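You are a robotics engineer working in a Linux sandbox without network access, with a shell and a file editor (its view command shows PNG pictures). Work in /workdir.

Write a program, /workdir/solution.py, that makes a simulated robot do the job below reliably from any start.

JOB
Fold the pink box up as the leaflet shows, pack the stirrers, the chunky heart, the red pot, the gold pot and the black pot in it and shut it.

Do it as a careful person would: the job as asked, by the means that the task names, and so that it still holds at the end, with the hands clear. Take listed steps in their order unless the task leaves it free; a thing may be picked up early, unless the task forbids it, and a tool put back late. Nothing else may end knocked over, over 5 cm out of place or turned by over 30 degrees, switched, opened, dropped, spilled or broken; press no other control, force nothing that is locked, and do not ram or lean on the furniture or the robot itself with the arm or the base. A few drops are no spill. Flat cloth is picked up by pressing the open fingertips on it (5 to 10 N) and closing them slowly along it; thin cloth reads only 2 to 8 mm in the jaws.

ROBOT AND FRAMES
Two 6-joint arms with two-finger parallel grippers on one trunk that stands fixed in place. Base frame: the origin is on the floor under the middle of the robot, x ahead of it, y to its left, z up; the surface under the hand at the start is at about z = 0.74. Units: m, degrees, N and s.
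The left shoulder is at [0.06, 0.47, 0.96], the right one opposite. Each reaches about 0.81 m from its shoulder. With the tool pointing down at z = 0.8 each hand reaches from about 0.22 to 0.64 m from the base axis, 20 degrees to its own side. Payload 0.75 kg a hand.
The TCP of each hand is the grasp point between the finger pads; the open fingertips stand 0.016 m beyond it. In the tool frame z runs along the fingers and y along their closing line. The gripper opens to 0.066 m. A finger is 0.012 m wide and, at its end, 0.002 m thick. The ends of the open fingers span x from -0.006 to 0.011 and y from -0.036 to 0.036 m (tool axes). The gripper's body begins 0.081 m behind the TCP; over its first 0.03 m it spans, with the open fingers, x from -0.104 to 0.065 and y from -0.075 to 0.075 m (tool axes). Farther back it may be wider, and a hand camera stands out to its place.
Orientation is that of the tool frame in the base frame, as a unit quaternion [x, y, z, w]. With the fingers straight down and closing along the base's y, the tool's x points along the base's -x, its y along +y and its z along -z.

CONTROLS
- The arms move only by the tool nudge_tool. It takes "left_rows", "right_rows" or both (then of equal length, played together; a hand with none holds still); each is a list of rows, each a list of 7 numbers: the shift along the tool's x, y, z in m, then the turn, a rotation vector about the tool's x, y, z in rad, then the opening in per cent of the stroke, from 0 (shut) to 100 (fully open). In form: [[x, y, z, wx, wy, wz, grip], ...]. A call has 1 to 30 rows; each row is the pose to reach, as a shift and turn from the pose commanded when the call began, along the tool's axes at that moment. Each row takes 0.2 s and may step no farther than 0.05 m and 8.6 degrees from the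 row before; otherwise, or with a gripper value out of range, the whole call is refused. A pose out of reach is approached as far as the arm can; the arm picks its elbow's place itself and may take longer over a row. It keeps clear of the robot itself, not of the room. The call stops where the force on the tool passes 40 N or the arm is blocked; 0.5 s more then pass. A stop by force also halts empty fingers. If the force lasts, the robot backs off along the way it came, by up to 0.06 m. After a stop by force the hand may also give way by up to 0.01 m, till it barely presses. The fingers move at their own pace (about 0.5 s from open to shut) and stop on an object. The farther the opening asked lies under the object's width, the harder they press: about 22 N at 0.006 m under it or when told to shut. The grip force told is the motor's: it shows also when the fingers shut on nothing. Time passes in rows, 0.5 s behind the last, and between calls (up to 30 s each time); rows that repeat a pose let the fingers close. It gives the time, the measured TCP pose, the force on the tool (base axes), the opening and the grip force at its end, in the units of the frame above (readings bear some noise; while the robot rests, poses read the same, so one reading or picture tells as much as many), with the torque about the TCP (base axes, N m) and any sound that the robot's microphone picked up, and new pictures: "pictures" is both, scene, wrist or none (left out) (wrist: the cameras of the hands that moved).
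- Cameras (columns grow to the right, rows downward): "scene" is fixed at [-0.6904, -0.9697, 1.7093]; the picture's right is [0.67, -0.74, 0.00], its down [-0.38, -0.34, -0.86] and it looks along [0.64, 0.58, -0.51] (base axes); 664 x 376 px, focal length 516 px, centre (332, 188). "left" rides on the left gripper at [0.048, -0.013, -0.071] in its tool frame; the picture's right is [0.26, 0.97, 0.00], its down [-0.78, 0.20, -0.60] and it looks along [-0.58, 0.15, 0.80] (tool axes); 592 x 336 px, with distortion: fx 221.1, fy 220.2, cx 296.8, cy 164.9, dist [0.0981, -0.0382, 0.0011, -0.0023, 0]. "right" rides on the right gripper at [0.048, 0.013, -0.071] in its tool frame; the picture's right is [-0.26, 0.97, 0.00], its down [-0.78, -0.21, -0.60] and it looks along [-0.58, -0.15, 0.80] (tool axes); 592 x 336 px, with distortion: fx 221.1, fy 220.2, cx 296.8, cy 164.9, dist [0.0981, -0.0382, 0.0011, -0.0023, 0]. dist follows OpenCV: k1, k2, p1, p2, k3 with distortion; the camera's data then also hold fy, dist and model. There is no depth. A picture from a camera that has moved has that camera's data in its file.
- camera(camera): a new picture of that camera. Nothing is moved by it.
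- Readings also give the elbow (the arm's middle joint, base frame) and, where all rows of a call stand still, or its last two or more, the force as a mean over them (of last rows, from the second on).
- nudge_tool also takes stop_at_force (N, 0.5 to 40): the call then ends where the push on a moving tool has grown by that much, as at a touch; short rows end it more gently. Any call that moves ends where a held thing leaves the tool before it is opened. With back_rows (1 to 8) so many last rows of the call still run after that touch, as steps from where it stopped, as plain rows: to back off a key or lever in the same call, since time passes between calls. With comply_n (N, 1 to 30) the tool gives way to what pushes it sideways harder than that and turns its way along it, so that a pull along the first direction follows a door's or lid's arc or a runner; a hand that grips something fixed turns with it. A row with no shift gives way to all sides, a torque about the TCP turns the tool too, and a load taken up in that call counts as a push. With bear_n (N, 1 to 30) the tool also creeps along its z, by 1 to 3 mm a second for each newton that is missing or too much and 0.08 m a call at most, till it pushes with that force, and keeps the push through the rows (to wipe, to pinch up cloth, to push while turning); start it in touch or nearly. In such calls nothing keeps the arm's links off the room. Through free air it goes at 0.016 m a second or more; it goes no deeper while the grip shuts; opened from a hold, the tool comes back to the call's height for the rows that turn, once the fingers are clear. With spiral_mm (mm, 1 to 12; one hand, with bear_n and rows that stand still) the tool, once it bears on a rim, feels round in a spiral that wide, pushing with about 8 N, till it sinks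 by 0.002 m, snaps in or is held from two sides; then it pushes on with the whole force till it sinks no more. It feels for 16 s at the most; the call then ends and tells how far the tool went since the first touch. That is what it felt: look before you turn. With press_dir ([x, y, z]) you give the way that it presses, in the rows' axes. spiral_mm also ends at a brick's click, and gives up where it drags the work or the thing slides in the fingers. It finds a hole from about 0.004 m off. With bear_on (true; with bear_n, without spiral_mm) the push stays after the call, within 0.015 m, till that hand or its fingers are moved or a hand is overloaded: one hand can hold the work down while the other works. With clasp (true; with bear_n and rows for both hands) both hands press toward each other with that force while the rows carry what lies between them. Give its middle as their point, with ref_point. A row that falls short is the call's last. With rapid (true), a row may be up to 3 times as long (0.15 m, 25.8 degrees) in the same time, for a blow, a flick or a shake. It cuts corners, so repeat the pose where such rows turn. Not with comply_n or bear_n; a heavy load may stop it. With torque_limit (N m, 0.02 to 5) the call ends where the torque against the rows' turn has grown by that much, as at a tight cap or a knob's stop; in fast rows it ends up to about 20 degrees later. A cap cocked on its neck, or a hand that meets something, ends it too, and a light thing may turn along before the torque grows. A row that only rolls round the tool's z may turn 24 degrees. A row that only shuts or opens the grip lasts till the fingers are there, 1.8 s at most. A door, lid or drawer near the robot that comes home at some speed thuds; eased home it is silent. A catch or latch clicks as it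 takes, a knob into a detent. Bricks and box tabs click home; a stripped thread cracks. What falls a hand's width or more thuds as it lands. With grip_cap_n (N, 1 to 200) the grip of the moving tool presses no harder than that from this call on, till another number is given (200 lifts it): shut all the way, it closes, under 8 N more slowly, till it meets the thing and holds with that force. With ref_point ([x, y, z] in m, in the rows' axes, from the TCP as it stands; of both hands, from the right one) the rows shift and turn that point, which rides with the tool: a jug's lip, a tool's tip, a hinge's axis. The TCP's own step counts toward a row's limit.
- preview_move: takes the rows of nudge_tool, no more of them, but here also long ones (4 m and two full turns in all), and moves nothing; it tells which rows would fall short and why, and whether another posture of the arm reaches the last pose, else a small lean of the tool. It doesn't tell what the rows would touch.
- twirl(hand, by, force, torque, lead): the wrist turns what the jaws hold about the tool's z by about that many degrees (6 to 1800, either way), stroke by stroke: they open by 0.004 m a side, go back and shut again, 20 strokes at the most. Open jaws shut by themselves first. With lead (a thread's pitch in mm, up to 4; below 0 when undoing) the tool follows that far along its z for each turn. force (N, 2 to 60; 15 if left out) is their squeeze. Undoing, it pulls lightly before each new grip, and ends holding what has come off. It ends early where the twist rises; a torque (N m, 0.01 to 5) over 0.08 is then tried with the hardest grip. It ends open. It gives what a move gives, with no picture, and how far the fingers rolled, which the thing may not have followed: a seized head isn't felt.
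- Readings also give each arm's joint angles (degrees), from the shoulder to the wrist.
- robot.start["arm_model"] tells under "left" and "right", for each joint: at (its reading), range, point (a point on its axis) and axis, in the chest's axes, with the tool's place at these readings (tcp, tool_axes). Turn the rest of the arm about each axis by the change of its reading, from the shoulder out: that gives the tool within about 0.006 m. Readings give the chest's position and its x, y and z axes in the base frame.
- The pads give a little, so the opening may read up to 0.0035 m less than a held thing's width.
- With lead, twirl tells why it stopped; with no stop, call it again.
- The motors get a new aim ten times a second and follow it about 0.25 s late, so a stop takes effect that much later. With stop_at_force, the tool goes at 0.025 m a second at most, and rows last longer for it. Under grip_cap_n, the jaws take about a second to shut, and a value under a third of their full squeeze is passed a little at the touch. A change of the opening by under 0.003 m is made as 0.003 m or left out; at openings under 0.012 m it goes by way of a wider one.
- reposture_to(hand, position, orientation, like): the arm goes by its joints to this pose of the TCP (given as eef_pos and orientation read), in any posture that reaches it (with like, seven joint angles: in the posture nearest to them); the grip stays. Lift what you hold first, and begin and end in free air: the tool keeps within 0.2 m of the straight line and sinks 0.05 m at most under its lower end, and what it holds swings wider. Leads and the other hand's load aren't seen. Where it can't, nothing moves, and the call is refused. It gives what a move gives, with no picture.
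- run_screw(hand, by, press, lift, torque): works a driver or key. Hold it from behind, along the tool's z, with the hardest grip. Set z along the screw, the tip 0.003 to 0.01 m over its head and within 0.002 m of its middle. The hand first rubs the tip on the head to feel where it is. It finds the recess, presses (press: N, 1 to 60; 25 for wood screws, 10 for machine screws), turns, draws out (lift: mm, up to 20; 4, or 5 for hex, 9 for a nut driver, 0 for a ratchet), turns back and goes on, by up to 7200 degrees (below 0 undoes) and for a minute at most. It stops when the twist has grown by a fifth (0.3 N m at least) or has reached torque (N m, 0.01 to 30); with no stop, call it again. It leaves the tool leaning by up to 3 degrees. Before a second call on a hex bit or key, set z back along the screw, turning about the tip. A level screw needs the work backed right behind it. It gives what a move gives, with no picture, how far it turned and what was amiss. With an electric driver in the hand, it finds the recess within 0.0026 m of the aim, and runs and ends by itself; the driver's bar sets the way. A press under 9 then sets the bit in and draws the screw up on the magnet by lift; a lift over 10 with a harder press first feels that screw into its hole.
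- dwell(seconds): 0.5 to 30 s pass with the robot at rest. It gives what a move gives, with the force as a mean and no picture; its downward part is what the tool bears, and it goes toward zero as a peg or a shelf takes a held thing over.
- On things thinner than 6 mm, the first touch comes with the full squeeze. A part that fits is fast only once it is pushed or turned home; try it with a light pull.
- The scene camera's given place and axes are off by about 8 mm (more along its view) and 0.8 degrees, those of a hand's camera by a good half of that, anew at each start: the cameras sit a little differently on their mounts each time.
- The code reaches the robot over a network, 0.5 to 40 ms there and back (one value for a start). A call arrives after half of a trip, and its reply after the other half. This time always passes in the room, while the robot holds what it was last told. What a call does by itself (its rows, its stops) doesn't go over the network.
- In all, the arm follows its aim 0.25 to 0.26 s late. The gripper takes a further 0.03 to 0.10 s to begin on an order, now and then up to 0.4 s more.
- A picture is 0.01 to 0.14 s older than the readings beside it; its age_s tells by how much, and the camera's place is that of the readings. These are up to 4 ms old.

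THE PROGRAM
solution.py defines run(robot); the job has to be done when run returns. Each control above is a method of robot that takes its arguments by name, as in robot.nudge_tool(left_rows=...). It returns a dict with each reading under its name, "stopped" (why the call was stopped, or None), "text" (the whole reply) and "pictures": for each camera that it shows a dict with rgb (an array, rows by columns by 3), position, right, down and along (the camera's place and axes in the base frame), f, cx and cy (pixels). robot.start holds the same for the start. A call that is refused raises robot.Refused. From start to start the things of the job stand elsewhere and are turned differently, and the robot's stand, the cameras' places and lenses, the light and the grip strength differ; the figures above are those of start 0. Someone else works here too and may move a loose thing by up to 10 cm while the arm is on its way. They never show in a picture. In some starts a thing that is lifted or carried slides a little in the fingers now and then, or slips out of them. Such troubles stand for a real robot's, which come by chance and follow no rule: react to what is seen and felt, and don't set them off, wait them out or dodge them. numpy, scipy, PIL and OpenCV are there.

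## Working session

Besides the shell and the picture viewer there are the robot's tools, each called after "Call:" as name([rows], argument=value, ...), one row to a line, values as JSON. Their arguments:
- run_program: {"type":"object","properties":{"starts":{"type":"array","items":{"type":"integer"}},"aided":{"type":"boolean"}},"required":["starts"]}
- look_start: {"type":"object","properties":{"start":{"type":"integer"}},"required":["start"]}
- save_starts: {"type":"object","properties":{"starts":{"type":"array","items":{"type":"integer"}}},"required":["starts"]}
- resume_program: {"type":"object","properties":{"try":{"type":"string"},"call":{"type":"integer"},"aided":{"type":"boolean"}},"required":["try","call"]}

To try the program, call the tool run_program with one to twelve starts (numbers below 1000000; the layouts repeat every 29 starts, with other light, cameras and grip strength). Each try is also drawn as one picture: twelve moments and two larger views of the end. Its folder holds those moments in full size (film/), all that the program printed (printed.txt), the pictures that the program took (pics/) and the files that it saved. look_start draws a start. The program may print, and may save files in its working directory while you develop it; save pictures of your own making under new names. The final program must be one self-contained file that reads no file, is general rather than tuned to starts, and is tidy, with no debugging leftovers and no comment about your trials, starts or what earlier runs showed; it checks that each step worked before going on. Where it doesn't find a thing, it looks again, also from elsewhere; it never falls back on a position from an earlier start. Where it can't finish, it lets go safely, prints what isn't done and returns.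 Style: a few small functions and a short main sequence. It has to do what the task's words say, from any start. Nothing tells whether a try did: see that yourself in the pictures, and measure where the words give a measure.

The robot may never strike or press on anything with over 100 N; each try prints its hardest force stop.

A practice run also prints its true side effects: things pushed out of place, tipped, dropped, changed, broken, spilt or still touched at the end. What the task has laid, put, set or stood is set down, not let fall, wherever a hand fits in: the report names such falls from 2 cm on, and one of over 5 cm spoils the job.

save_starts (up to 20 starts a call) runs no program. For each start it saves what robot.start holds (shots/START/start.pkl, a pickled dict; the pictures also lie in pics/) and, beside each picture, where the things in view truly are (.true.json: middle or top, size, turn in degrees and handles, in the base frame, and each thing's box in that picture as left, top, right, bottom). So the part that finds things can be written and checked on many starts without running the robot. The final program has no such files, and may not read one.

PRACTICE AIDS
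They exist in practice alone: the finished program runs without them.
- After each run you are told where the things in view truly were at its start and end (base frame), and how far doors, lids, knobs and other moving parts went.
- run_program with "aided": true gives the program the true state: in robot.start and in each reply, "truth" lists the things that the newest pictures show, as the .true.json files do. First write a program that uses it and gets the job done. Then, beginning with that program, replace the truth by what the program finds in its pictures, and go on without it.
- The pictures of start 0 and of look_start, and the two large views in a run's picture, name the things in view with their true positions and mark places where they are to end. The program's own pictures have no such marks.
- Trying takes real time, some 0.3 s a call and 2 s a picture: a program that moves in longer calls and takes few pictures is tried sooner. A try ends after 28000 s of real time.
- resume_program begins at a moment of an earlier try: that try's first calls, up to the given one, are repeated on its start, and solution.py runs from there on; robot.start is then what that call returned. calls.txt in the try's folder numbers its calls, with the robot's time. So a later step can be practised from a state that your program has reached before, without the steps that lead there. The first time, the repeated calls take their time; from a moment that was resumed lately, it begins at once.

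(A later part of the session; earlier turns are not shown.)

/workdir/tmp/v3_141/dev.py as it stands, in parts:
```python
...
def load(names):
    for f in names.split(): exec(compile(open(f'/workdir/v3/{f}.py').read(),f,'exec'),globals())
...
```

```bash
cd /workdir && sed -n 836,1130p solution.py
```

```text
# ------------------------------------------------------------------------------------------ keeping track of the box

def best_fit(view, states, guesses):
    """The best fit that begins at one of the states (place, angles), with one of the guesses for its creases."""
    fits = [Fit(view, place, {**angles, **guess}, guess) for place, angles in states for guess in guesses or [{}]]
    return max(fits, key=lambda fit: fit.score)


class Box:
    """What is known of the box: its place on the table and the angles of its creases."""

    def __init__(self, rig, place):
        self.rig, self.place, self.angles = rig, place, {}

    def tipped(self):
        return self.angles.get("tipped", False)

    def postures(self):
        """The angles as they are known and, while the box can rock between its base and its lid, after that."""
        rocked = {**self.angles, "tipped": not self.tipped()}
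        return [self.angles, rocked] if 20 < self.angles.get("back wall", 0) < 45 else [self.angles]

    def look(self, arm, hand, *guesses):
        """Finds the box from a pose of the hand in its frame, with guesses for the creases that may have moved.

        Gives the box's frame for this arm. Where the box is not where it was, it is sought, also from higher up."""
        for height in (0, 0, 0.1, 0, 0.18, 0):
            self.rig.swing(arm, arm.within_reach(raised(self.place @ hand, height)), gap=STROKE)
            view = self.rig.look(arm)
            fit = best_fit(view, [(self.place, self.angles)], guesses)
            if fit.share < 0.75:
                elsewhere = [(search(view, self.place, angles, 0.16)[1], angles) for angles in self.postures()]
                fit = max(fit, best_fit(view, elsewhere, guesses), key=lambda fit: fit.score)
            if fit.share > 0.55:
                moved = apart(fit.place, self.place)[0]
                self.place, self.angles = fit.place, fit.angles
                if moved < 0.025 and not height:
                    return fit.frame
        raise Trouble("the box is not found")


def either(name, angles):
    return [{name: angle} for angle in angles]


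def above(x, y, height, closing=X, lean=0):
    """A pose in the box's frame from which a hand looks at it."""
    return hand_at(np.eye(4), [x, y, height], slant(Y, lean), closing)


CREASE_VIEWS = {"right side": above(0.04, 0.15, 0.12), "left side": above(-0.04, 0.15, 0.12),
                "right lid wing": above(0.05, 0.29, 0.12), "left lid wing": above(-0.03, 0.29, 0.12),
                "lid flap": above(0.08, 0.28, 0.12), "wall top": above(0.09, -0.08, 0.14, -Y)}
TRAY_VIEW = above(0.05, 0.1, 0.15)
FRONT_VIEW = above(0.08, -0.14, 0.15, -Y, 25)
LID_VIEW = above(0.05, 0.27, 0.24, X, -5)
FLAP_VIEW = above(0.11, -0.15, 0.1, -Y, 45)
TUCK_VIEW = above(0.12, -0.09, 0.12, -Y, 8)


# ---------------------------------------------------------------------------------------------------- creasing flaps

# spots on each crease at which the right hand may stand astride it
STANCES = {"right side": [(0.0965, 0), (0.0965, 0.04), (0.0965, 0.07)], "left side": [(-0.0965, 0.04), (-0.0965, 0.07)],
           "right lid wing": [(0.0924, 0.22)], "left lid wing": [(-0.0924, 0.24)],
           "lid flap": [(0, 0.3005)], "wall top": [(0, -0.1444)]}


class Straddle:
    """The right hand astride a flap: one finger stands on the panel beside the crease, the other beyond the flap's edge."""

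    def __init__(self, rig, frame, name):
        outward = PANELS[name].outward
        self.rig, self.arm, self.side = rig, rig.right, np.sign(outward @ (Y - X))
        self.width = 0.0494 if name == "wall top" else PANELS[name].width
        self.floor, self.inside, self.press = CARD, 0.009, 0
        stances = [frame @ pose(rz(np.arctan2(-outward[1], -outward[0])), [*spot, 0]) for spot in STANCES[name]]
        self.ease, self.frame = best([(self.room(T) - 0.06 * i, T) for i, T in enumerate(stances)])

    def at(self, lean, gap, height=0.0, further=0.0):
        """The hand with its standing finger `inside` the crease, or a little further."""
        tip = [self.inside + further, 0, self.floor + height + 0.002 * np.sin(np.radians(max(lean, 0)))]
        return hand_at(self.frame, tip, slant(X, -lean), self.side * X, self.side * gap / 2)

    def room(self, stance):
        """How well, up to 1, a stance keeps the arm from being stretched and the hand from the robot's stand."""
        self.frame = stance
        poses = self.at(0, STROKE, 0.075), self.at(-2.5, STROKE), self.at(44, 0.045)
        elbow = min(self.arm.motors(T)[2] if self.arm.reaches(T) else -9 for T in poses)
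        return min(1, (elbow - 0.35) / 0.35, (poses[0][0, 3] - 0.255) / 0.02)

    def most_lean(self):
        return next((lean for lean in range(44, 12, -4) if self.arm.reaches(self.at(lean, 0.02, further=0.004))), 12)

    def push(self, most=31):
        """The push of the standing finger, eased where the reading nears the robot's limit or has passed it."""
        self.press *= 0.8 if np.linalg.norm(self.arm.force) > most or "its limit" in self.rig.stopped else 1
        return -self.press * Z

    def seat(self, rest, press, inside):
        """Stands one finger on the panel and closes the other on the flap's edge; gives how far that stands out."""
        rig, arm, lean = self.rig, self.arm, -2.5 if rest < 4 else -1.0
        span = self.width * np.cos(np.radians(rest))
        self.press, self.inside = press, min(inside, max(STROKE - span - 0.008, (STROKE - span) * 0.55))
        wide = min(STROKE, span + self.inside + 0.01)
        rig.swing(arm, self.at(lean, wide, 0.075), gap=wide)
        rig.go(arm, self.at(lean, wide, 0.012))
        rig.go(arm, self.at(lean, wide), speed=0.006, push=-5 * Z)
        self.floor = arm.tip(self.frame, self.side * wide / 2)[2]
        rig.go(arm, *[self.at(lean, wide)] * 2, push=-press * Z)
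        gaps = np.linspace(wide, span + self.inside - 0.002, 4)[1:]
        rig.go(arm, *[self.at(lean, gap) for gap in gaps], gap=gaps, push=self.push(33), grip_cap_n=10)
        return span

    def stroke(self, rest, top):
        """Rolls the hand about the standing finger, so that the other one lifts the flap's edge by friction."""
        rig, arm = self.rig, self.arm
        span = self.seat(rest, 25, 0.009)
        rig.go(arm, arm.aim, gap=span - 0.006)
        for lean in np.arange(12, min(top, self.most_lean()) + 1, 8):
            rig.go(arm, self.at(lean, arm.gap, further=0.002), gap=arm.gap - 0.008, speed=0.006,
                   push=self.push(24 if lean == 12 else 31), grip_cap_n=11 - 0.13 * lean)
            if arm.squeeze < 1:
                break
        if arm.squeeze > 0.5:
            rig.wait(7)
        self.leave(lean)

    def opening(self, angle, lean):
        """The gap at which the outer finger holds the flap at an angle, by its face or by its tip."""
        angle, lean = np.radians([angle, lean])
        rise, tilt = CARD / 2 + 0.002 * np.sin(lean), angle - lean
        face = self.width * np.cos(tilt) + CARD / 2 * np.sin(tilt) + self.inside * np.cos(lean) - rise * np.sin(lean)
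        if angle <= np.pi / 2:
            return face
        return max(face, (CARD / 2 + self.inside * np.sin(angle) + rise * np.cos(angle)) / np.sin(tilt))

    def turn_over(self, rest, top):
        """Closes on a flap that is well up and rolls it over, then holds it till the crease has set."""
        self.seat(rest, 20, 0.04)
        top = min(top, 70 + 2600 * self.inside)
        upright = min(90, top - 10)
        angles = np.r_[np.linspace(rest, upright, 4)[1:], np.linspace(upright, top, 7)[1:]]
        leans = np.interp(angles, [min(70, rest), 130], [-1, min(40, self.most_lean())])
        gaps = np.array([self.opening(*state) for state in zip(angles, leans)])
        for part in np.split(np.arange(9), [3, 5, 7]):
            self.rig.insist(self.arm, *[self.at(leans[i], gaps[i]) for i in part], gap=gaps[part] - 0.0015, speed=0.005,
                            push=self.push(), grip_cap_n=14)
        self.rig.wait(9)
        self.leave(leans[-1])

    def leave(self, lean):
        """Eases the push, opens the hand fully, so that the flap springs back clear of it, and takes it up."""
        rig, arm = self.rig, self.arm
        rig.press(arm, -11 * Z)
        rig.go(arm, arm.aim, gap=arm.gap, push=-5 * Z)
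        rig.go(arm, self.at(0.3 * lean, STROKE, 0.002), gap=[STROKE], speed=0.008, push=0 * Z)
        rig.go(arm, self.at(0, STROKE, 0.08))


def crease(rig, box, name, goal, top):
    """Bends a flap, as far as `top` degrees, until it springs back to no less than the goal."""
    rest, tipped = box.angles.get(name, 0), box.tipped()
    for slack in np.arange(-5, 6).clip(0):
        guesses = either(name, np.arange(rest, max(0.7 * top, rest + 1), 15))
        frame = box.look(rig.right, CREASE_VIEWS[name], *guesses)
        rest = box.angles[name]
        if rest >= goal - slack:
            return
        if box.tipped() != tipped:
            raise Trouble("the box has rocked over")
        if rest > 33:
            Straddle(rig, frame, name).turn_over(rest, top)
        else:
            Straddle(rig, frame, name).stroke(max(rest, 0), min(top, 44))
    raise Trouble(f"the {name} does not stay folded")


def handiest_wall(box):
    """The side whose wall is up and that lies best for the right hand."""
    return max(SIDE, key=lambda s: (box.angles.get(f"{SIDE[s]} side", 0) > 55, s * (box.place[0, 3] - 0.355)))


def slide_box(rig, box, x, y, tipped=False):
    """Slides the box, squared up, to a place by one of its raised side walls; gives its frame there.

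    With its back wall up the box rests either on its base or, `tipped`, on its lid."""
    arm, goal = rig.right, flat(x, y, np.pi)
    for _ in range(4):
        back = box.angles.get("back wall")
        postures = [{"tipped": state, "back wall": back} for state in (False, True) if back]
        frame = box.look(arm, CREASE_VIEWS[f"{SIDE[handiest_wall(box)]} side"], *postures)
        distance, turn = apart(box.place, goal)
        if distance < 0.008 and turn < 0.06 and box.tipped() == tipped:
            return frame
        s, before = handiest_wall(box), tray(box.angles)
        grip = hand_at(np.eye(4), [s * 0.0965, 0.03, 0.026], -Z, X)
        overhang = 0.051 * np.cos(np.radians(box.angles[f"{SIDE[s]} side"]))
        astride = frame @ before @ shifted(grip, s * X * max(overhang - 0.018, 0))
        rig.swing(arm, raised(astride, 0.07), gap=0.054)
        rig.go(arm, astride)
        rig.go(arm, frame @ before @ grip, gap=0, grip_cap_n=200)
        box.angles["tipped"] = tipped
        after = tray(box.angles)
        way = [blend(frame, goal @ inv(box.place) @ frame, t) @ blend(before, after, t) for t in (0.2, 0.4, 0.6, 0.8, 1, 1)]
        rig.go(arm, *[T @ grip for T in way], speed=0.015)
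        box.place = laid_flat(arm.aim @ inv(after @ grip))
        rig.go(arm, arm.aim, gap=0.045)
        rig.go(arm, raised(arm.aim, 0.07))
    raise Trouble("the box does not slide to its place")


def put_back(rig, box, x, y):
    """Slides the box back to its place if it was last seen well off it."""
    distance, turn = apart(box.place, flat(x, y, np.pi))
    if distance > 0.02 or turn > 0.12:
        slide_box(rig, box, x, y)


def pin(rig, arm, frame, spot, toward, lean):
    """Holds the box down with the fingertips."""
    def at(height):
        return hand_at(frame, [*spot, height], slant(toward, lean), -Y)

    rig.swing(arm, at(0.1), gap=0)
    rig.go(arm, at(0.015))
    rig.go(arm, at(CARD), speed=0.006, push=-5 * Z)
    rig.go(arm, *[at(arm.tip(frame)[2])] * 2, push=-22 * Z)


def unpin(rig, arm):
    rig.go(arm, raised(arm.aim, 0.003), push=0 * Z)
    rig.go(arm, raised(arm.aim @ pose(p=-0.06 * Z), 0.045))


# ---------------------------------------------------------------------------------------------------------- the tray

# where the box lies while its ears and its front wall are raised, while its inner wall is rolled in, and for packing
EAR_PLACE, ROLL_PLACE, PACK_PLACE = (0.36, -0.2), (0.386, -0.075), (0.372, -0.07)


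def raise_sides(rig, box):
    """Creases the side wall that is easier to get at, and the other one after sliding the box to a good place."""
    first = max(SIDE, key=lambda s: Straddle(rig, box.place, f"{SIDE[s]} side").ease)
    goals, tops, places = {1: 72, -1: 81}, {1: 127, -1: 142}, {1: 0.394, -1: 0.345}
    crease(rig, box, f"{SIDE[first]} side", 62, tops[first])
    for s in (-first, first):
        if box.angles.get(f"{SIDE[s]} side", 0) < goals[s]:
            slide_box(rig, box, places[s], -0.2)
            crease(rig, box, f"{SIDE[s]} side", goals[s], tops[s])
    slide_box(rig, box, *EAR_PLACE)


def swing_ear(rig, frame, s, t, leaning, rest, top=148):
    """Pinches an ear from above, sets its leaning wall upright and swings it about its crease."""
    def at(angle, side, wall=88.0, height=0.028):
        root = [s * (0.0965 + 0.04 * np.cos(np.radians(wall))), t * 0.0832, 0]
        return hand_at(frame @ pose(rz(s * t * np.radians(angle)), root), [0, t * 0.034, height], -Z, side * X)

    arm = rig.right
    side = min((1, -1), key=lambda side: abs(arm.motors(arm.within_reach(at((rest + top) / 2, side)))[5]))
    rig.swing(arm, at(rest, side, leaning, 0.09), gap=0.034)
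    rig.go(arm, at(rest, side, leaning))
    rig.go(arm, at(rest, side), gap=0, grip_cap_n=200)
    rig.go(arm, *[at(angle, side) for angle in np.linspace(rest, top, 13)], speed=0.012)
    rig.wait(8)
    rig.go(arm, *[at(angle, side) for angle in np.linspace(top, 0.6 * top, 5)[1:]])
    rig.go(arm, at(0.6 * top, side, leaning), gap=0.02)
    rig.go(arm, raised(arm.aim, 0.07))


def fold_ear(rig, box, s, t):
    """Folds one ear in till it stays, while the left hand holds the box down."""
    name = f"{SIDE[s]} {END[t]} ear"
    for least in (81, 78, 75):
        put_back(rig, box, *EAR_PLACE)
        frame = box.look(rig.right, TRAY_VIEW)
        pin(rig, rig.left, frame, (-s * 0.072, -0.171), Y, 35)
        swing_ear(rig, frame, s, t, box.angles[f"{SIDE[s]} side"], box.angles.get(name, 0))
        unpin(rig, rig.left)
        box.angles[name] = 86
        box.look(rig.right, TRAY_VIEW, *either(name, (0, 30, 60, 86)))
        if box.angles[name] > least:
            return
    raise Trouble(f"the {name} does not stay folded")


def fold_ears(rig, box):
    for s, t in ((-1, 1), (-1, -1), (1, -1), (1, 1)):
        fold_ear(rig, box, s, t)
    rig.park(rig.left)
```

View /workdir/runs/106_start184/film.png

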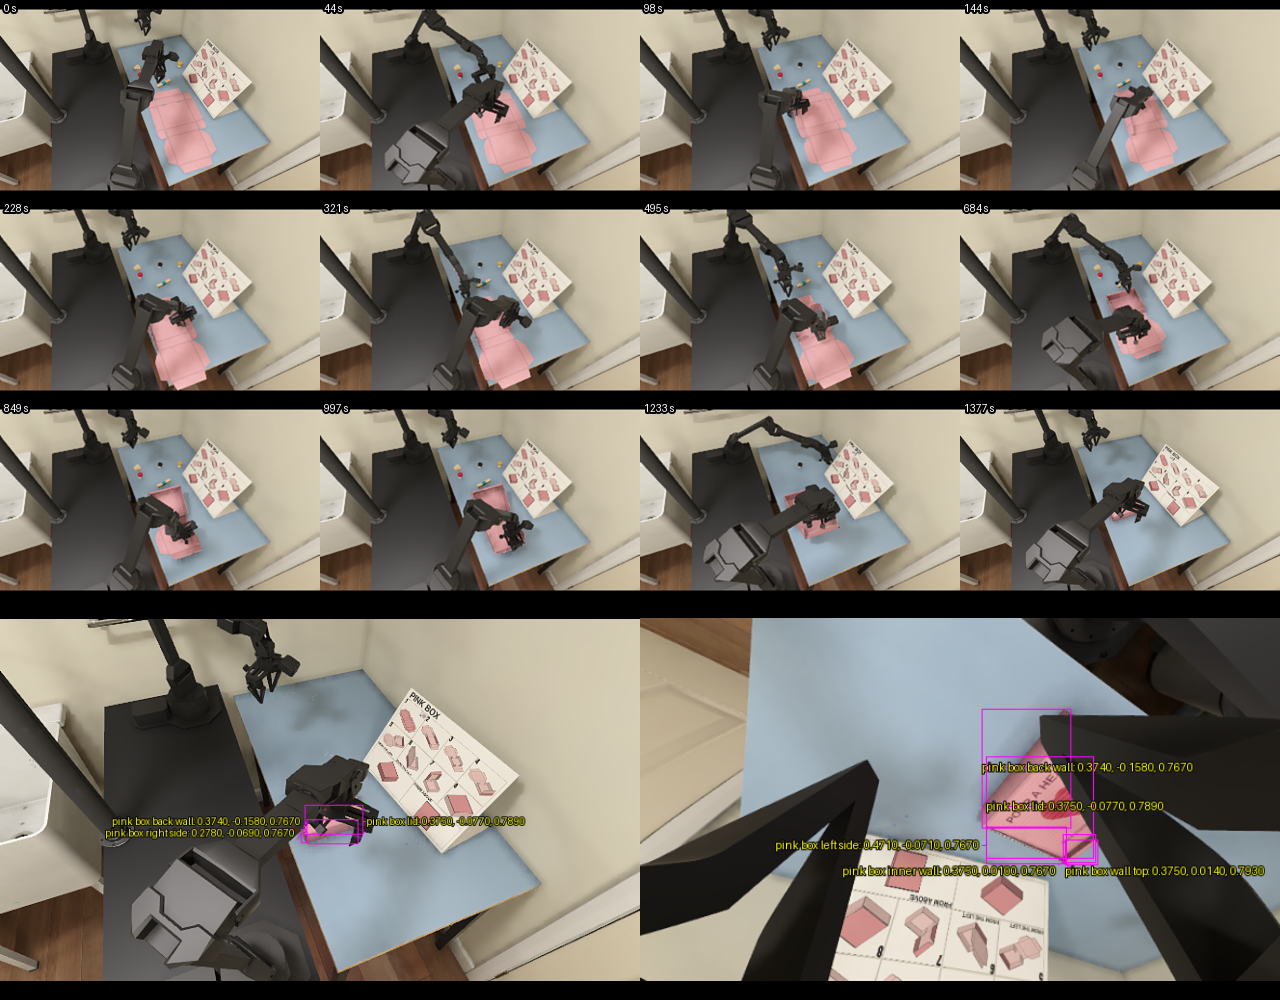

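```bash
cd /workdir && cat v3/4_pack.py
```

```text
# ------------------------------------------------------------------------------------------------ the things to pack

def arc(x, y, radius, start, end):
    return [(x + radius * np.cos(a), y + radius * np.sin(a)) for a in np.radians(np.arange(start, end + 1, 15))]


class Thing:
    """A thing's look, its grips and its berth in the box, given in mm and degrees.

    It shows its colours, the last one in its middle, between the heights of `band`, and looks the same after a turn
    by `period`. A grip is (x, y, azimuth, roll). The berth is a spot with the hand's lean and azimuth there."""

    def __init__(self, name, colours, outline, band, period, width, grips, berth):
        self.name, self.colours, self.period = name, colours, period
        self.outline, self.band, self.width = np.array(outline) / 1000, np.array(band) / 1000, width / 1000
        self.grips = [(np.array([x, y]) / 1000, *np.radians([azimuth, roll])) for x, y, azimuth, roll in grips]
        self.spot, (self.lean, self.facing) = np.array(berth[:2]) / 1000, berth[2:]
        rim = np.vstack([np.linspace(a, b, int(np.linalg.norm(b - a) / 0.005) + 1, endpoint=False)
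                         for a, b in zip(self.outline, np.roll(self.outline, -1, 0))])
        self.cloud = np.vstack([np.c_[rim * size, np.full(len(rim), self.band[1] * level)]
                                for size, level in ((1, 0.6), (1, 1), (0.5, 1))])

    def stencil(self, yaw, cell):
        """Weights that give 1 on a map of its footprint and 0 on an even one."""
        half = int((np.linalg.norm(self.outline, axis=1).max() + 0.007) / cell)
        inside = np.zeros((2 * half + 1,) * 2, np.uint8)
        corners = self.outline @ rz(yaw)[:2, :2].T / cell + half
        cv2.fillPoly(inside, [np.round(corners * 16).astype(np.int32)], 1, shift=4)
        ring = (ndimage.distance_transform_edt(inside == 0) * cell < 0.0061) & (inside == 0)
        return (inside / inside.sum() - ring / ring.sum()).astype(np.float32) / 2


def pot(colour, berth):
    grips = [(0, 0, azimuth, 0) for azimuth in range(0, 360, 15)]
    return Thing(f"{colour} pot", [colour], arc(0, 0, 17.3, 0, 345), (20, 31), 0, 35, grips, berth)


THINGS = [Thing("stirrers", ["wood", "teal"], mirrored([(56.5, -10), (56.5, 10)]), (0, 17), 180, 20,
                [(0, 0, azimuth, roll) for azimuth in (0, 180) for roll in (0, -12, 12, -24, 24)], (52, 4, 23, 75)),
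          Thing("chunky heart", ["wood"], [(0, -24.7), *arc(11.2, 8.8, 15.8, -45, 120), *arc(-11.2, 8.8, 15.8, 45, 225)],
                (0, 18), 360, 47, [(s * 5.6, 3.2, azimuth - s * 45, 0) for s in (1, -1) for azimuth in (0, 180)],
                (-48, 33, 34, 121)),
          pot("red", (14, 50, 24, 120)), pot("gold", (-42, -42, 13, 90)), pot("black", (4, -3, 21, 130))]


def coloured(view, colours, vivid):
    """+1 where the picture has one of the colours, at least so vivid, -1 elsewhere and 0 where the fingers hide it."""
    r, g, b = np.moveaxis(cv2.GaussianBlur(view.rgb, (0, 0), 0.7), 2, 0)
    value = np.maximum(r, np.maximum(g, b)) + 5
    warm, yellow, burnt = (r - g) / value, (g - b) / value, view.burnt > 0.5
    palest = np.interp(g, [245, 253], [0.14, 0.07])
    masks = {"red": warm > 0.55 * vivid,
             "gold": (yellow > 0.38 * vivid) & (burnt | (warm > 0.15 * vivid)),
             "black": (value * vivid < 0.55 * np.median(value[view.free > 0])) & (np.abs(warm) < 0.25),
             "wood": (yellow > palest * vivid) & (yellow < 0.45) & (burnt | (warm > 0)) & (warm < 0.33),
             "teal": warm < -0.35}
    return view.free * (2 * np.any([masks[colour] for colour in colours], 0).astype(np.float32) - 1)


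def in_range(pts):
    """Which points of the table lie where the left hand may get to."""
    return (pts[..., 0] > 0.19) & (np.linalg.norm((pts - SHOULDER["left"])[..., :2], axis=-1) < 0.745)


def fit_footprint(view, thing, near, span, vivid):
    """How well, up to 1, and where within `span` of a guess the thing's footprint suits the picture best."""
    whole, middle = coloured(view, thing.colours, vivid), coloured(view, thing.colours[-1:], vivid)
    camera, fine_turns = view.camera(), range(-8, 9, 2) if thing.period else [0]
    for cell, reach, turns in ((0.002, span, range(0, thing.period + 1, 10)), (0.0007, 0.005, fine_turns)):
        count = int((reach + 0.066) / cell)
        ys, xs = cell * np.mgrid[-count:count + 1, -count:count + 1]
        layers = [apply(near, np.stack([xs, ys, np.full_like(xs, z)], -1)) for z in thing.band]
        footprint = np.minimum(*[sample(whole, view.pixels(camera, pts)) * view.shows(camera, pts) for pts in layers])
        allowed = in_range(layers[0]) & (np.maximum(abs(xs), abs(ys)) <= reach)
        weight, options = allowed * (0.8 + 0.2 * sample(middle, view.pixels(camera, layers[1]))), []
        for yaw in np.radians(turns):
            scores = weight * cv2.filter2D(footprint, -1, thing.stencil(yaw, cell), borderType=cv2.BORDER_CONSTANT)
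            options.append((scores.max(), slid(near, [xs.flat[scores.argmax()], ys.flat[scores.argmax()], yaw])))
        score, near = best(options)
    return score, near


def locate(view, thing, near, span, shades=(1,)):
    """The best fit of a thing in any of the shades. Black is also sought darker, which tells it from a shadow."""
    shades = (*shades, 1.6) if "black" in thing.colours else shades
    return best([fit_footprint(view, thing, near, span, vivid) for vivid in shades])


# ----------------------------------------------------------------------------------------------------------- packing

CARRY = 0.07
STAND_EDGE = np.array([0.17, 0.833])
HANDY_SPOT = np.array([0.43, 0.27, TABLE])
# spots that together give the left hand's camera a view of all that it reaches of the table
LOOKOUTS = [(0.38, 0.17), (0.53, 0.2), (0.37, 0.33), (0.33, 0.04), (0.5, 0.06),
            (0.52, 0.38), (0.27, 0.2), (0.38, -0.08), (0.62, 0.25), (0.3, 0.45)]


def lookout(arm, x, y, turn):
    """The hand's pose for a view of a spot; over a near one it looks back, so that the elbow does not swing out."""
    way = [x, y, TABLE] - SHOULDER[arm.hand]
    pitch = np.interp(np.hypot(way[0], way[1]), [0.17, 0.4], [-18, 8])
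    return viewpoint(arm, [x, y, TABLE], np.degrees(np.arctan2(way[1], way[0])) + turn, pitch, 0, 0.3)


def seek(rig, thing, places):
    """Looks for a thing where it was last and then all over the table, noting the place of every thing that is seen.

    Gives its likeliest place and whether it was seen clearly, as it is where it lies flat."""
    arm, likeliest = rig.left, (0.4, None)
    lookouts = [(x, y, 0) for x, y in LOOKOUTS]
    if thing in places:
        x, y = places.pop(thing)[:2, 3]
        lookouts[:0] = (x, y, 0), (x, y, -50)
    for x, y, turn in lookouts:
        rig.swing(arm, lookout(arm, x, y, turn), gap=STROKE)
        view = rig.look(arm)
        seen = {other: locate(view, other, flat(x, y, 0), 0.18) for other in THINGS}
        places.update({other: place for other, (score, place) in seen.items() if score > 0.66})
        noted(rig, view, thing, seen)  # DEV
        if thing in places:
            return places[thing], True
        likeliest = best([likeliest, seen[thing]])
    if likeliest[1] is None:
        raise Trouble(f"the {thing.name} cannot be found")
    return places.setdefault(thing, likeliest[1]), False


def hand_cloud(gap):
    """Points on the fingers' edges and under their rail, the gripper's back and the camera, in the tool's frame."""
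    root = [(-0.023, 0, -0.05), (0.023, 0, -0.05), (0.023, 0.029, -0.05), (-0.023, 0.029, -0.05)]
    finger = np.linspace(FINGER[:4], root, 15).reshape(-1, 3) + Y * gap / 2
    rail = np.mgrid[-0.02:0.021:0.02, -0.075:0.076:0.015, -0.081:-0.08].reshape(3, -1).T
    back = np.mgrid[-0.104:-0.03:0.02, -0.02:0.021:0.02, -0.081:-0.08].reshape(3, -1).T
    camera = np.mgrid[0.035:0.066:0.01, -0.035:0.011:0.009, -0.072:-0.07].reshape(3, -1).T
    return np.vstack([finger, finger * [1, -1, 1], rail, back, camera])


def gets_to(arm, T, gap):
    """Whether the arm reaches a pose with ease, clear of the table and of its own stand and without swinging out."""
    if not arm.at_ease(T):
        return False
    q, cloud, shoulder = arm.motors(T), hand_cloud(gap), SHOULDER[arm.hand]
    pts = apply(fk(arm.hand, q), cloud)
    over_table = apply(T, cloud[cloud[:, 2] < -0.04])[:, 2].min() - TABLE
    from_stand = np.hypot(*np.maximum(pts[:, ::2] - STAND_EDGE, 0).T).min()
    from_shoulder = np.hypot(*(pts - shoulder)[:, :2].T).min()
    outward = max(elbow_at(arm.hand, q)[1], apply(T, -HAND * Z)[1]) - shoulder[1]
    return over_table > 0.01 and from_stand > 0.016 and from_shoulder > 0.12 and outward < 0.04


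def gets_on(arm, start, T, gap):
    """Whether the arm gets from one pose to another close by without its wrist swinging round."""
    return gets_to(arm, T, gap) and abs(arm.motors(T)[3] - arm.motors(start)[3]) < 0.7


def grasp_at(thing, lean, spot, azimuth, roll=0.0):
    """The hand on a thing that stands on a spot, with the camera on the side of the wrist."""
    way, height = rz(azimuth)[:, 0], thing.band[1]
    middle, pointing = pose(rotmat(roll * way), [*spot, height / 2 + 0.008 * abs(roll)]), slant(way, lean)
    return hand_at(middle, pointing * (0.3 * height - 0.001), pointing, np.cross(Z, way))


def room(obstacles, poses, cloud):
    """The clearance of a cloud of points at each pose, as far as it matters."""
    return obstacles.query([apply(T, cloud) for T in poses], distance_upper_bound=0.01)[0].min(1).clip(0, 0.009)


def grip_options(arm, obstacles, thing, place, lean):
    """The grips in the thing's frame that the arm gets to, rated by their clearance, the wrist's ease and their roll."""
    options, gap = [], thing.width + 0.022
    for grip in (grasp_at(thing, lean, *grip) for grip in thing.grips):
        take = place @ grip
        if gets_to(arm, take, gap) and gets_to(arm, raised(take, CARRY), gap):
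            q = arm.motors(take)
            ease = min(q[4], 0.6) - 0.1 * abs(q[3]) - 0.1 * abs(q[5])
            options.append((room(obstacles, [take], hand_cloud(gap))[0] + 0.005 * ease - 0.04 * abs(take[2, 1]), grip))
    return options


def put_options(arm, obstacles, box, thing, grip, lean):
    """The hand's poses in the box that the arm reaches, rated by their clearance and their nearness to the berth."""
    spots, options = thing.spot + 0.008 * np.mgrid[-14:15, -9:10].reshape(2, -1).T, []
    spots = spots[(np.abs(spots) < [0.075, 0.066]).all(1)]
    cloud = np.vstack([hand_cloud(thing.width + 0.006), apply(inv(grip), thing.cloud)])
    for turn in (0, -20, 20):
        puts = [raised(grasp_at(thing, lean, spot, np.radians(thing.facing + turn)), CARD) for spot in spots]
        scores = room(obstacles, [box.place @ put for put in puts], cloud[apply(puts[0], cloud)[:, 2] > 0.012])
        scores -= 0.15 * np.linalg.norm(spots - thing.spot, axis=1) + 5e-5 * abs(turn)
        chosen = next((i for i in np.argsort(-scores) if arm.at_ease(box.place @ puts[i])), None)
        if chosen is not None:
            options.append((scores[chosen], puts[chosen]))
    return options


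def detour(arm, obstacles, thing, place):
    """For a thing beyond a proper grip: a flatter or askew one, and the hand's pose that sets it down in a handier spot."""
    way, gap = unit(HANDY_SPOT - place[:3, 3]), thing.width + 0.022
    shifts = [distance * rz(turn) @ way for distance in (0.06, 0.045, 0.03) for turn in (0, -0.6, 0.6)]
    for askew, lean in product(np.radians([0, 15, -15, 30, -30]), (50, 45, 35, 20, 5)):
        grips = grip_options(arm, obstacles, thing, place @ pose(rz(askew)), lean)
        if grips:
            grip = pose(rz(askew)) @ best(grips)[1]
            take, cloud = place @ grip, np.vstack([hand_cloud(gap), apply(inv(grip), thing.cloud)])
            puts = [shifted(take, shift) for shift in shifts if gets_on(arm, take, shifted(take, shift), gap)]
            if puts:
                return grip, puts[room(obstacles, puts, cloud).argmax()]
    raise Trouble(f"the {thing.name} cannot be reached")


def plan(arm, box, thing, places):
    """The grip on a thing and the hand's pose for putting it down, in the box's frame, that keep best clear of all else."""
    others = [apply(place, other.cloud) for other, place in places.items() if other is not thing]
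    obstacles, options = cKDTree(np.vstack([apply(box.place, surface(box.angles, 0.004)), *others])), []
    for lean in range(10 + (thing.lean - 10) % 7, 42, 7):
        grips = grip_options(arm, obstacles, thing, places[thing], lean)
        if grips:
            merit, grip = best(grips)
            options += [(score + 0.5 * merit - 1e-4 * abs(lean - thing.lean), grip, put)
                        for score, put in put_options(arm, obstacles, box, thing, grip, lean)]
    if options:
        return best(options)[1:]
    grip, put = detour(arm, obstacles, thing, places[thing])
    log("   DETOUR", thing.name, places[thing][:2, 3], put[:3, 3], np.degrees(np.arccos(-put[2, 2])).round())  # DEV
    return grip, inv(box.place) @ put


def look_again(rig, thing, place, trusted):
    """A thing's exact place, or None if it has been moved. A trusted place holds where the thing is not made out."""
    view = rig.look(rig.left)
    score, now = locate(view, thing, place, 0.03, shades=(1, 0.65))
    noted(rig, view, thing, {thing: (score, now)})  # DEV
    if score < 0.45:
        return place if trusted else None
    distance, turn = apart(now, place)
    return now if distance < 0.018 and turn < 0.3 else None


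def pick(rig, thing, place, grip, trusted):
    """Takes a thing up after a close look and another from just above it; tells whether it is in the fingers."""
    arm, take = rig.left, place @ grip
    back = arm.within_reach(take @ pose(p=-0.09 * Z))
    close = [T for T in (back, raised(back, 0.035)) if gets_on(arm, take, T, STROKE)] or [raised(take, 0.045)]
    rig.swing(arm, close[0], gap=STROKE)
    place = look_again(rig, thing, place, trusted)
    if place is None or not arm.reaches(place @ grip, margin=0.01):
        return False
    take = place @ grip
    rig.swing(arm, raised(take, 0.035), gap=thing.width + 0.022)
    if look_again(rig, thing, place, trusted) is not None:
        rig.go(arm, take, speed=0.01)
        rig.go(arm, take, take, gap=0, grip_cap_n=200)
        tru(rig, f"   gripped {arm.gap}")  # DEV
        if abs(arm.gap - thing.width) < 0.007:
            return rig.go(arm, raised(take, CARRY), speed=0.015)
        rig.go(arm, take, gap=thing.width + 0.022)
    rig.go(arm, raised(take, CARRY))
    return False


def put_in(rig, thing, grip, put):
    """Carries what the left hand holds just over the walls and sets it down; gives up where it slips out."""
    arm, underside = rig.left, apply(inv(grip), np.c_[thing.outline, np.zeros(len(thing.outline))])
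    way = [raised(T, TABLE + CARRY - apply(T, underside)[:, 2].min()) for T in arm.way_to(raised(put, CARRY))]
    if rig.go(arm, *way, speed=0.018) and rig.go(arm, raised(put, 0.015), speed=0.012):
        rig.go(arm, put, put, speed=0.005)
    tru(rig, f"   put {arm.gap} {arm.force}")  # DEV
    rig.go(arm, arm.aim, gap=arm.gap + 0.008)
    rig.go(arm, arm.within_reach(raised(arm.aim, 0.09)), speed=0.015)


def is_packed(box, thing, place, slack):
    """Whether all of a thing lies inside the walls and out of the way of the lid's flap and wings."""
    rim = apply(inv(box.place) @ place, thing.cloud)[:, :2]
    log("   rim", rim.min(0), rim.max(0)) if np.abs(rim).max() < 0.13 else 0  # DEV
    return bool(np.all((rim + slack > [-0.09, -0.071]) & (rim - slack < [0.09, 0.086])))


def pack_one(rig, box, thing, places):
    """Puts a thing in the box, again and again till it is seen to lie well there."""
    for attempt in range(8):
        frame = box.look(rig.left, FRONT_VIEW)
        place, clearly = seek(rig, thing, places)
        if (clearly or attempt > 3) and is_packed(box, thing, place, 0.002 * (attempt - 1)):
            return
        grip, put = plan(rig.left, box, thing, places)
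        if pick(rig, thing, place, grip, trusted=attempt > 1):
            put_in(rig, thing, grip, frame @ put)
            places[thing] = laid_flat(rig.left.aim @ inv(grip))
    raise Trouble(f"the {thing.name} cannot be put in the box")


def pack_things(rig, box):
    places = {}
    for thing in THINGS:
        if thing not in places:
            seek(rig, thing, places)
    for thing in THINGS:
        pack_one(rig, box, thing, places)
    rig.park(rig.left)
```

```bash
cd /workdir && cat v3/dev.py; cat v3/devrun.py; cat tmp/dry.py; ls shots | wc -l; python3 - <<'E'
import json,glob
for s in range(29):
    T={}
    for f in glob.glob(f'shots/{s}/**/*.true.json',recursive=True):
        j=json.load(open(f))
        for t in (j if isinstance(j,list) else j.get('things',j)):
            T[t['name']]=t
    if s==0: print(T.get('box leaflet'))
    l=T.get('box leaflet')
    print(s, l and (l.get('middle'),l.get('size'),l.get('turn')), [(n[:5],T[n]['middle'][:2]) for n in ('stirrers','chunky heart','red pot','gold pot','black pot') if n in T and T[n]['middle'][0]>.5])
E
```

```text
import json,glob,sys,os,time,pickle
from PIL import Image
def load(names):
    for f in names.split(): exec(compile(open(f'/workdir/v3/{f}.py').read(),f,'exec'),globals())
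load('1_arms 2_see 3_fold 4_pack 5_shut')
np.set_printoptions(precision=4,suppress=True,linewidth=200)
log=print
def shots(run): return pickle.load(open(glob.glob(f'/workdir/runs/{run}_start*/shots.pkl')[0],'rb'))
def angles_of(s): return {k:v['now'] for k,v in s['truth'].items() if 'now' in v}
log=print; tru=note=noted=lambda *a,**k:None
class FakeArm:
    def __init__(s,shot):
        tool,s.gap=shot['tools'][shot['hand']=='right']; s.mount=inv(tool)@shot['cam']; s.error=np.zeros(15); s.q=None; s.balance=shot.get("balance",np.ones(3))
def view_of(s):
    v=View(s['pic'],None if s['hand']=='scene' else FakeArm(s)); v.camera=lambda: s['cam']; return v
def draw(v,T,angles,fit=None,k=1.5):
    Ts=frames(angles); o,p,al,ac=visible_edges(Ts,T[:3,3],1/v.pic['f']); P=placed(Ts[o],p); ok=v.shows(T,P)
    im=cv2.resize(v.pic['rgb'],None,fx=k,fy=k,interpolation=cv2.INTER_CUBIC)
    for a in v.pixels(T,P[ok]): cv2.circle(im,tuple(((a+.5)*k-.5).round().astype(int)),1,(0,0,255),-1)
    if fit:
        for a,c in zip(fit.match.found,fit.close): cv2.circle(im,tuple(((a+.5)*k-.5).round().astype(int)),1,(0,255,0) if c else (255,255,0),-1)
    return im[::-1,::-1] if v.arm else im
def save(ims,cols=2):
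    h,w=max(i.shape[0] for i in ims),max(i.shape[1] for i in ims); M=np.zeros((h*((len(ims)+cols-1)//cols),w*min(cols,len(ims)),3),np.uint8)
    for i,im in enumerate(ims): M[h*(i//cols):h*(i//cols)+im.shape[0],w*(i%cols):w*(i%cols)+im.shape[1]]=im
    Image.fromarray(M).save('/workdir/tmp/m.png')
def truth(s):
    allt={}
    for c in ['scene','left','right']:
        for t in json.load(open(f'/workdir/shots/{s}/pics/000_{c}.true.json'))['things']: allt[t['name']]=t
    return allt
def truebox(s):
    t=truth(s); b=t['pink box']
    a=np.array(t['pink box right side']['centre'])-np.array(t['pink box left side']['centre']) if 'pink box left side' in t and 'pink box right side' in t else None
    return flat(*b['centre'][:2],np.arctan2(a[1],a[0]) if a is not None else np.radians(b['yaw']))
def start(s): return pickle.load(open(f'/workdir/shots/{s}/start.pkl','rb'))
def planar(T): return np.array([T[0, 3], T[1, 3], np.arctan2(T[1, 0], T[0, 0]) % (2 * np.pi)])
def err(A,B): return ((planar(A)-planar(B))*[1e3,1e3,57.3]).round().astype(int)
def balls(hand,T,gap=0.0):
    b=[(0.004,s*(gap/2+0.002+0.2*d),0.016-d,0.005+0.22*d) for s in(-1,1) for d in np.arange(0,0.09,0.015)]
    b+=[(0,y,-0.1,0.022) for y in np.linspace(-0.055,0.055,6)]+[(x,y,-0.1,0.024) for x in(-0.04,-0.08) for y in (-0.012,0.012)]+[(0.05,0,-0.085,0.025)]
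    b+=[(0,0,z,0.035) for z in(-0.13,-0.16,-0.2)]
    b=np.array(b); P=np.c_[apply(T,b[:,:3]),b[:,3]]
    q=ik(hand,T)
    if q is None: return None
    e=SHOULDER[hand]+rz(SIGN[hand]*q[0])@ry(q[1]+UPPER_LEAN)[:,2]*UPPER; w=T[:3,3]-HAND*T[:3,2]
    return np.r_[P,[[*(w+(e-w)*t),0.035] for t in np.linspace(0,1,10)]]
def clear(TL,TR,gl=0.0,gr=0.0):
    a,b=balls('left',TL,gl),balls('right',TR,gr)
    if a is None or b is None: return np.nan
    return round(1e3*(np.linalg.norm(a[:,None,:3]-b[None,:,:3],axis=2)-a[:,None,3]-b[None,:,3]).min())
def Q(hand,T):
    q=ik(hand,T); return None if q is None else np.degrees(q).round()
def hist(run): return pickle.load(open(glob.glob(f'/workdir/runs/{run}_start*/hist.pkl')[0],'rb'))
def state(run,name):
    sys.modules['<run_path>']=sys.modules['__main__']
    return pickle.load(open(glob.glob(f'/workdir/runs/{run}_start*/state_{name}.pkl')[0],'rb'))
def trace(run,name,a,b,hand,names=(),off=0):
    n,rig,box,_=state(run,name); arm=rig.arms[hand=='right']
    for k,c,r in hist(run):
        if a<=k<=b and hand+'_orientation' in r:
            arm.note(r); t={x['name'].replace('pink box ',''):x for x in r.get('truth') or []}; B=t.get('pink box')
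            print(k,c[:5],(arm.tip(box.place,off*arm.gap/2)*1e3).round(1),round(arm.gap*1e3,1),arm.squeeze,arm.force,B and (round(B['centre'][0]*1e3),round(B['centre'][1]*1e3),B['yaw'],B['tilt']),[round(t[x]['now']) for x in names if x in t])
def hist(run):
    run=str(run); return pickle.load(open(glob.glob(f'/workdir/runs/{run.replace("s","_start") if "s" in run else run+"_start*"}/hist.pkl')[0],'rb'))
def rdir(run): return glob.glob(f'/workdir/runs/{run.replace("s","_start") if "s" in run else run+"_start*"}')[0]
def shots(run): return pickle.load(open(rdir(run)+'/shots.pkl','rb'))
def state(run,name):
    sys.modules['<run_path>']=sys.modules['__main__']
    return pickle.load(open(rdir(run)+f'/state_{name}.pkl','rb'))

# ---------------------------------------------------------------- DEV
import os, traceback, time, pickle
LOGF = []
def log(*a):
    LOGF.append(" ".join(str(x) for x in a))
np.set_printoptions(precision=4, suppress=True, linewidth=200)
TRUTH = {}
class Proxy:
    def __init__(s, robot, n=0):
        s.robot, s.n, s.start, s.Refused, s.last, s.hist, s.short = robot, n, robot.start, robot.Refused, robot.start, [], 0
    def __getattr__(s, name):
        def f(**kw):
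            s.n += 1
            r = s.last = getattr(s.robot, name)(**kw)
            TRUTH.update({x["name"].replace("pink box ", ""): x for x in r.get("truth") or []})
            if r.get("stopped"): log("STOP", s.n, r["stopped"][:90])
            if "out of reach" in r["text"]:
                s.short += 1; log("SHORT", s.n, [l[:150] for l in r["text"].split("\n") if "out of reach" in l])
            if r.get("heard"): log("HEARD", s.n, r["heard"])
            s.hist.append((s.n, name, {k: v for k, v in r.items() if k != "pictures"}))
            return r
        return f
def short(n): return "".join(w[0] for w in n.split()).upper()
LAST = {}
def changes():
    out = []
    for k, x in sorted(TRUTH.items()):
        if "now" in x and abs(x["now"] - LAST.get(k, 0)) > 2.5:
            LAST[k] = x["now"]; out.append(f"{short(k)}={x['now']:.0f}")
    return " ".join(out)
def planar(T): return np.array([T[0, 3], T[1, 3], np.arctan2(T[1, 0], T[0, 0]) % (2 * np.pi)])
def tru(rig, tag="", minor=False):
    b = TRUTH.get("pink box")
    log(f"[{rig.robot.n}]", tag, changes(), f"t{b['tilt']}" if b and b["tilt"] else "")
def tiplog(rig, tag, front):
    if 'lid flap' not in TRUTH: return
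    b, l, f = [TRUTH[k]['now'] for k in ('back wall', 'lid', 'lid flap')]
    log(f"      {tag} finger {rig.left.tip(front)} BW {b:.1f} L {l:.1f} LF {f:.1f} edge {np.round(on_lid(b, l, 0, flap=f), 4)} tip {np.round(on_lid(b, l, 0.0436, flap=f), 4)}")
MIDS = {"pink box": (0, 0), "right side": (122.2, 0), "left side": (-122.2, 0), "front wall": (0, -112), "back wall": (0, 112), "lid": (0, 219), "inner wall": (0, -169), "wall top": (0, -141),
        "right front ear": (122.9, -113), "left front ear": (-122.9, -113), "right back ear": (122.9, 113), "left back ear": (-122.9, 113)}
def true_box(rig):
    t = {x["name"].replace("pink box ", ""): x for x in rig.robot.last.get("truth") or []}
    b = t.get("pink box") or TRUTH.get("pink box")
    if b is None: return None
    ks = [k for k in MIDS if k in t and abs(t[k]["centre"][2] - 0.7412) < 0.002]
    if len(ks) < 3 or "lid" not in ks: return flat(*b["centre"][:2], np.radians(b["yaw"]))
    A = np.array([MIDS[k] for k in ks]) / 1e3; B = np.array([t[k]["centre"][:2] for k in ks])
    a, bb = (A - A.mean(0)) @ [1, 1j], (B - B.mean(0)) @ [1, 1j]
    yaw = np.angle((bb * a.conj()).sum())
    return flat(*(B.mean(0) - rz(yaw)[:2, :2] @ A.mean(0)), yaw)
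SHOTS, SWINGS = [], []
def keep(rig, v, tag, **more):
    SHOTS.append(dict(tag=tag, n=rig.robot.n, pic=v.pic, cam=v.camera(), truth=dict(TRUTH), box=true_box(rig), tools=[(a.tool(), a.gap) for a in rig.arms], hand=v.arm.hand if v.arm else "scene", balance=v.arm.balance if v.arm else None, **more))
def note(box, view, fit, guesses):
    rig = box.rig
    keep(rig, view, "box", place=box.place, angles=dict(box.angles), guesses=guesses)
    T = true_box(rig)
    e = "" if T is None else ((planar(fit.place) - planar(T)) * [1e3, 1e3, 57.3]).round().astype(int)
    bad = " ".join(f"{short(k)}:{a:.0f}/{TRUTH[k]['now']:.0f}" if k in TRUTH else f"{short(k)}:{a:.0f}" for k, a in fit.angles.items() if guesses and k in guesses[0] or k in TRUTH and abs(a - TRUTH[k]["now"]) > 6)
    changes()
    log(f"[{rig.robot.n}] #{len(SHOTS) - 1}{view.arm.hand[0] if view.arm else 's'} {fit.share:.2f}", (planar(fit.place) * [1e3, 1e3, 57.3]).round().astype(int), e, bad)
def noted(rig, view, thing, seen):
    keep(rig, view, "thing " + thing.name)
    out = []
    for t, (sc, T) in seen.items():
        x = TRUTH.get(t.name)
        if t is thing or sc > 0.66 and x and np.linalg.norm(T[:2, 3] - x["centre"][:2]) > 0.02:
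            e = "" if x is None else (((T[:2, 3] - x["centre"][:2]) * 1e3).round().astype(int), x["tilt"])
            out.append(f"{t.name[:4]} {sc:.2f} {(T[:2, 3] * 1e3).round().astype(int)} {e}".replace("array", ""))
    log(f"[{rig.robot.n}] #{len(SHOTS) - 1}", *out)
def snapshot(rig, box, name):
    robot, rig.robot = rig.robot, None
    pickle.dump((robot.n, rig, box, TRUTH), open(f"state_{name}.pkl", "wb"))
    rig.robot = robot
    log("== SNAP", name, robot.n)
def run(robot):
    import sys, types
    mod = sys.modules.setdefault(Arm.__module__, types.ModuleType(Arm.__module__))
    for k, v in list(globals().items()):
        if isinstance(v, type): setattr(mod, k, v)
    t0 = time.time()
    robot = Proxy(robot)
    try:
        names = [s.__name__ for s in STEPS]
        if RESUME:
            robot.n, rig, box, t = pickle.load(open(RESUME, "rb"))
            TRUTH.update(t); changes()
            rig.robot = robot
            for a in rig.arms: a.note(robot.start)
            rig.regain(rig.arms)
            first = names.index(RESUME.split("state_")[1][:-4])
        else:
            rig, first = Rig(robot), 0
            box = Box(rig, calibrate(rig))
        for step in STEPS[first:]:
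            snapshot(rig, box, step.__name__)
            if step.__name__ == UNTIL: break
            carry_out(step, rig, box)
        print("ended")
    except Exception:
        log(traceback.format_exc()[-900:]); print(traceback.format_exc()[-70:])
    log("real", round(time.time() - t0), "cpu", round(time.process_time()))
    open("log.txt", "w").write("\n".join(LOGF) + "\n")
    pickle.dump(SWINGS, open("swings.pkl", "wb")); pickle.dump(robot.hist, open("hist.pkl", "wb")); pickle.dump(SHOTS, open("shots.pkl", "wb"))
def st(rig, frame, tag):
    l, r = rig.arms
    if "wall top" not in TRUTH: return
    T = {k: TRUTH[k]["now"] for k in ("front wall", "wall top", "inner wall", "left side", "right side")}
    log(f"[{rig.robot.n}]", tag, " ".join(f"{short(k)}{v:.0f}" for k, v in T.items()), "t", TRUTH["pink box"]["tilt"], "L", (l.tip(frame) * 1e3).round(), round(l.gap * 1e3, 1), l.squeeze, "R", (r.tip(frame) * 1e3).round(1), r.force[2])

def end(rig, box): pass
STEPS.append(end)

def sl(rig, frame):
    r = rig.right
    T = {k: TRUTH[k]["now"] for k in ("back wall", "lid", "lid flap") if k in TRUTH}
    log(f"[{rig.robot.n}]", " ".join(f"{short(k)}{v:.0f}" for k, v in T.items()), "t", TRUTH["pink box"]["tilt"], "R", (r.tip(frame, -STROKE / 2) * 1e3).round(), r.force.round())
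import os; os.environ['OMP_NUM_THREADS']='1'; os.environ['OPENBLAS_NUM_THREADS']='1'
exec(open('/workdir/v3/dev.py').read()); cv2.setNumThreads(1)
import traceback
if len(sys.argv)>4: exec(open(sys.argv[4]).read())
seed,zone,N=int(sys.argv[1]),sys.argv[2],int(sys.argv[3])
rng=np.random.default_rng(seed)
n0,rig,box,_=state('134s551009','pack_things'); arm=rig.left
class R: n=0
rig.robot=R; SWINGS=[]; DET=[]; log=lambda *a: DET.append(a) if 'DETOUR' in str(a[0]) else None
Q=[]; _cmd=Arm.commands
def commands(self,path,push):
    Q.extend(self.motors(T) for T in path); return _cmd(self,path,push)
Arm.commands=commands
def send(self,plans,**o):
    for a,p in plans.items(): a.command,a.grip=p[-1]; a.gap=max(a.grip,th.width); a.in_step=True
    return True
Rig.send=send; Rig.hold=lambda s,a:None; Arm.tool=lambda s:s.aim
def look_again(rig,thing,place,trusted): return true
tally={}
for i in range(N):
    th=THINGS[rng.choice([0,0,1,1,2,3,4])]
    while 1:
        x,y=rng.uniform(0.225,0.76),rng.uniform(0.05,0.47); r=np.hypot(x-.06,y-.47)
        if {'far':0.66<r<0.72,'near':x<0.27,'mid':x>0.27 and r<0.66}[zone]: break
    true=flat(x,y,rng.uniform(0,6.283)); arm.error[:9]=rng.normal(size=9)*ARM_SPREAD[:9]*0.6
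    res=[]; Q.clear(); DET.clear(); first=planar(true)
    try:
        for attempt in range(8):
            x,y=true[:2,3]; way=[x,y,TABLE]-SHOULDER['left']
            arm.aim=lookout(arm,x,y,0); arm.aim_q=arm.motors(arm.aim); Q.append(None)
            seen=slid(true,rng.normal(size=3)*[.003,.003,.03]); n=len(DET)
            grip,put=plan(arm,box,th,{th:seen})
            if not pick(rig,th,seen,grip,False): res.append('miss'); continue
            put_in(rig,th,grip,box.place@put)
            if len(DET)==n: res.append('in'); break
            res.append('det'); true=laid_flat(box.place@put@inv(grip))
            Q.append(None); rig.swing(arm,FRONT(box)) if 'FRONT' in globals() else 0
    except Trouble as e:
        fr=[f.name for f in traceback.extract_tb(e.__traceback__)][1:3]; res.append('UNREACH' if 'cannot be reached' in str(e) else 'FAIL '+'/'.join(fr))
    jump=max([np.degrees(abs(a[3]-b[3])) for a,b in zip(Q,Q[1:]) if a is not None and b is not None],default=0)
    EL=np.array([SHOULDER['left']+rz(-q[0])@ry(q[1]+UPPER_LEAN)[:,2]*UPPER for q in Q[next((j for j,q in enumerate(Q) if q is not None and fk('left',q)[2,3]<0.86),0):] if q is not None] or [[0,0,0]])
    key=' '.join(res)+(' flip' if jump>35 else '')+(f' elbow {EL[:,1].max():.2f}' if EL[:,1].max()>0.515 else '')
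    tally.setdefault(key,[]).append((th.name[:3],*(first*[1e3,1e3,57.3]).round().astype(int).tolist(),int(jump)))
for k,v in sorted(tally.items(),key=lambda kv:-len(kv[1])): print(zone,len(v),k,v[:5] if k not in('in','det in') else '')
60
NoneTraceback (most recent call last):
  File "<stdin>", line 10, in <module>
KeyError: 'middle'
```

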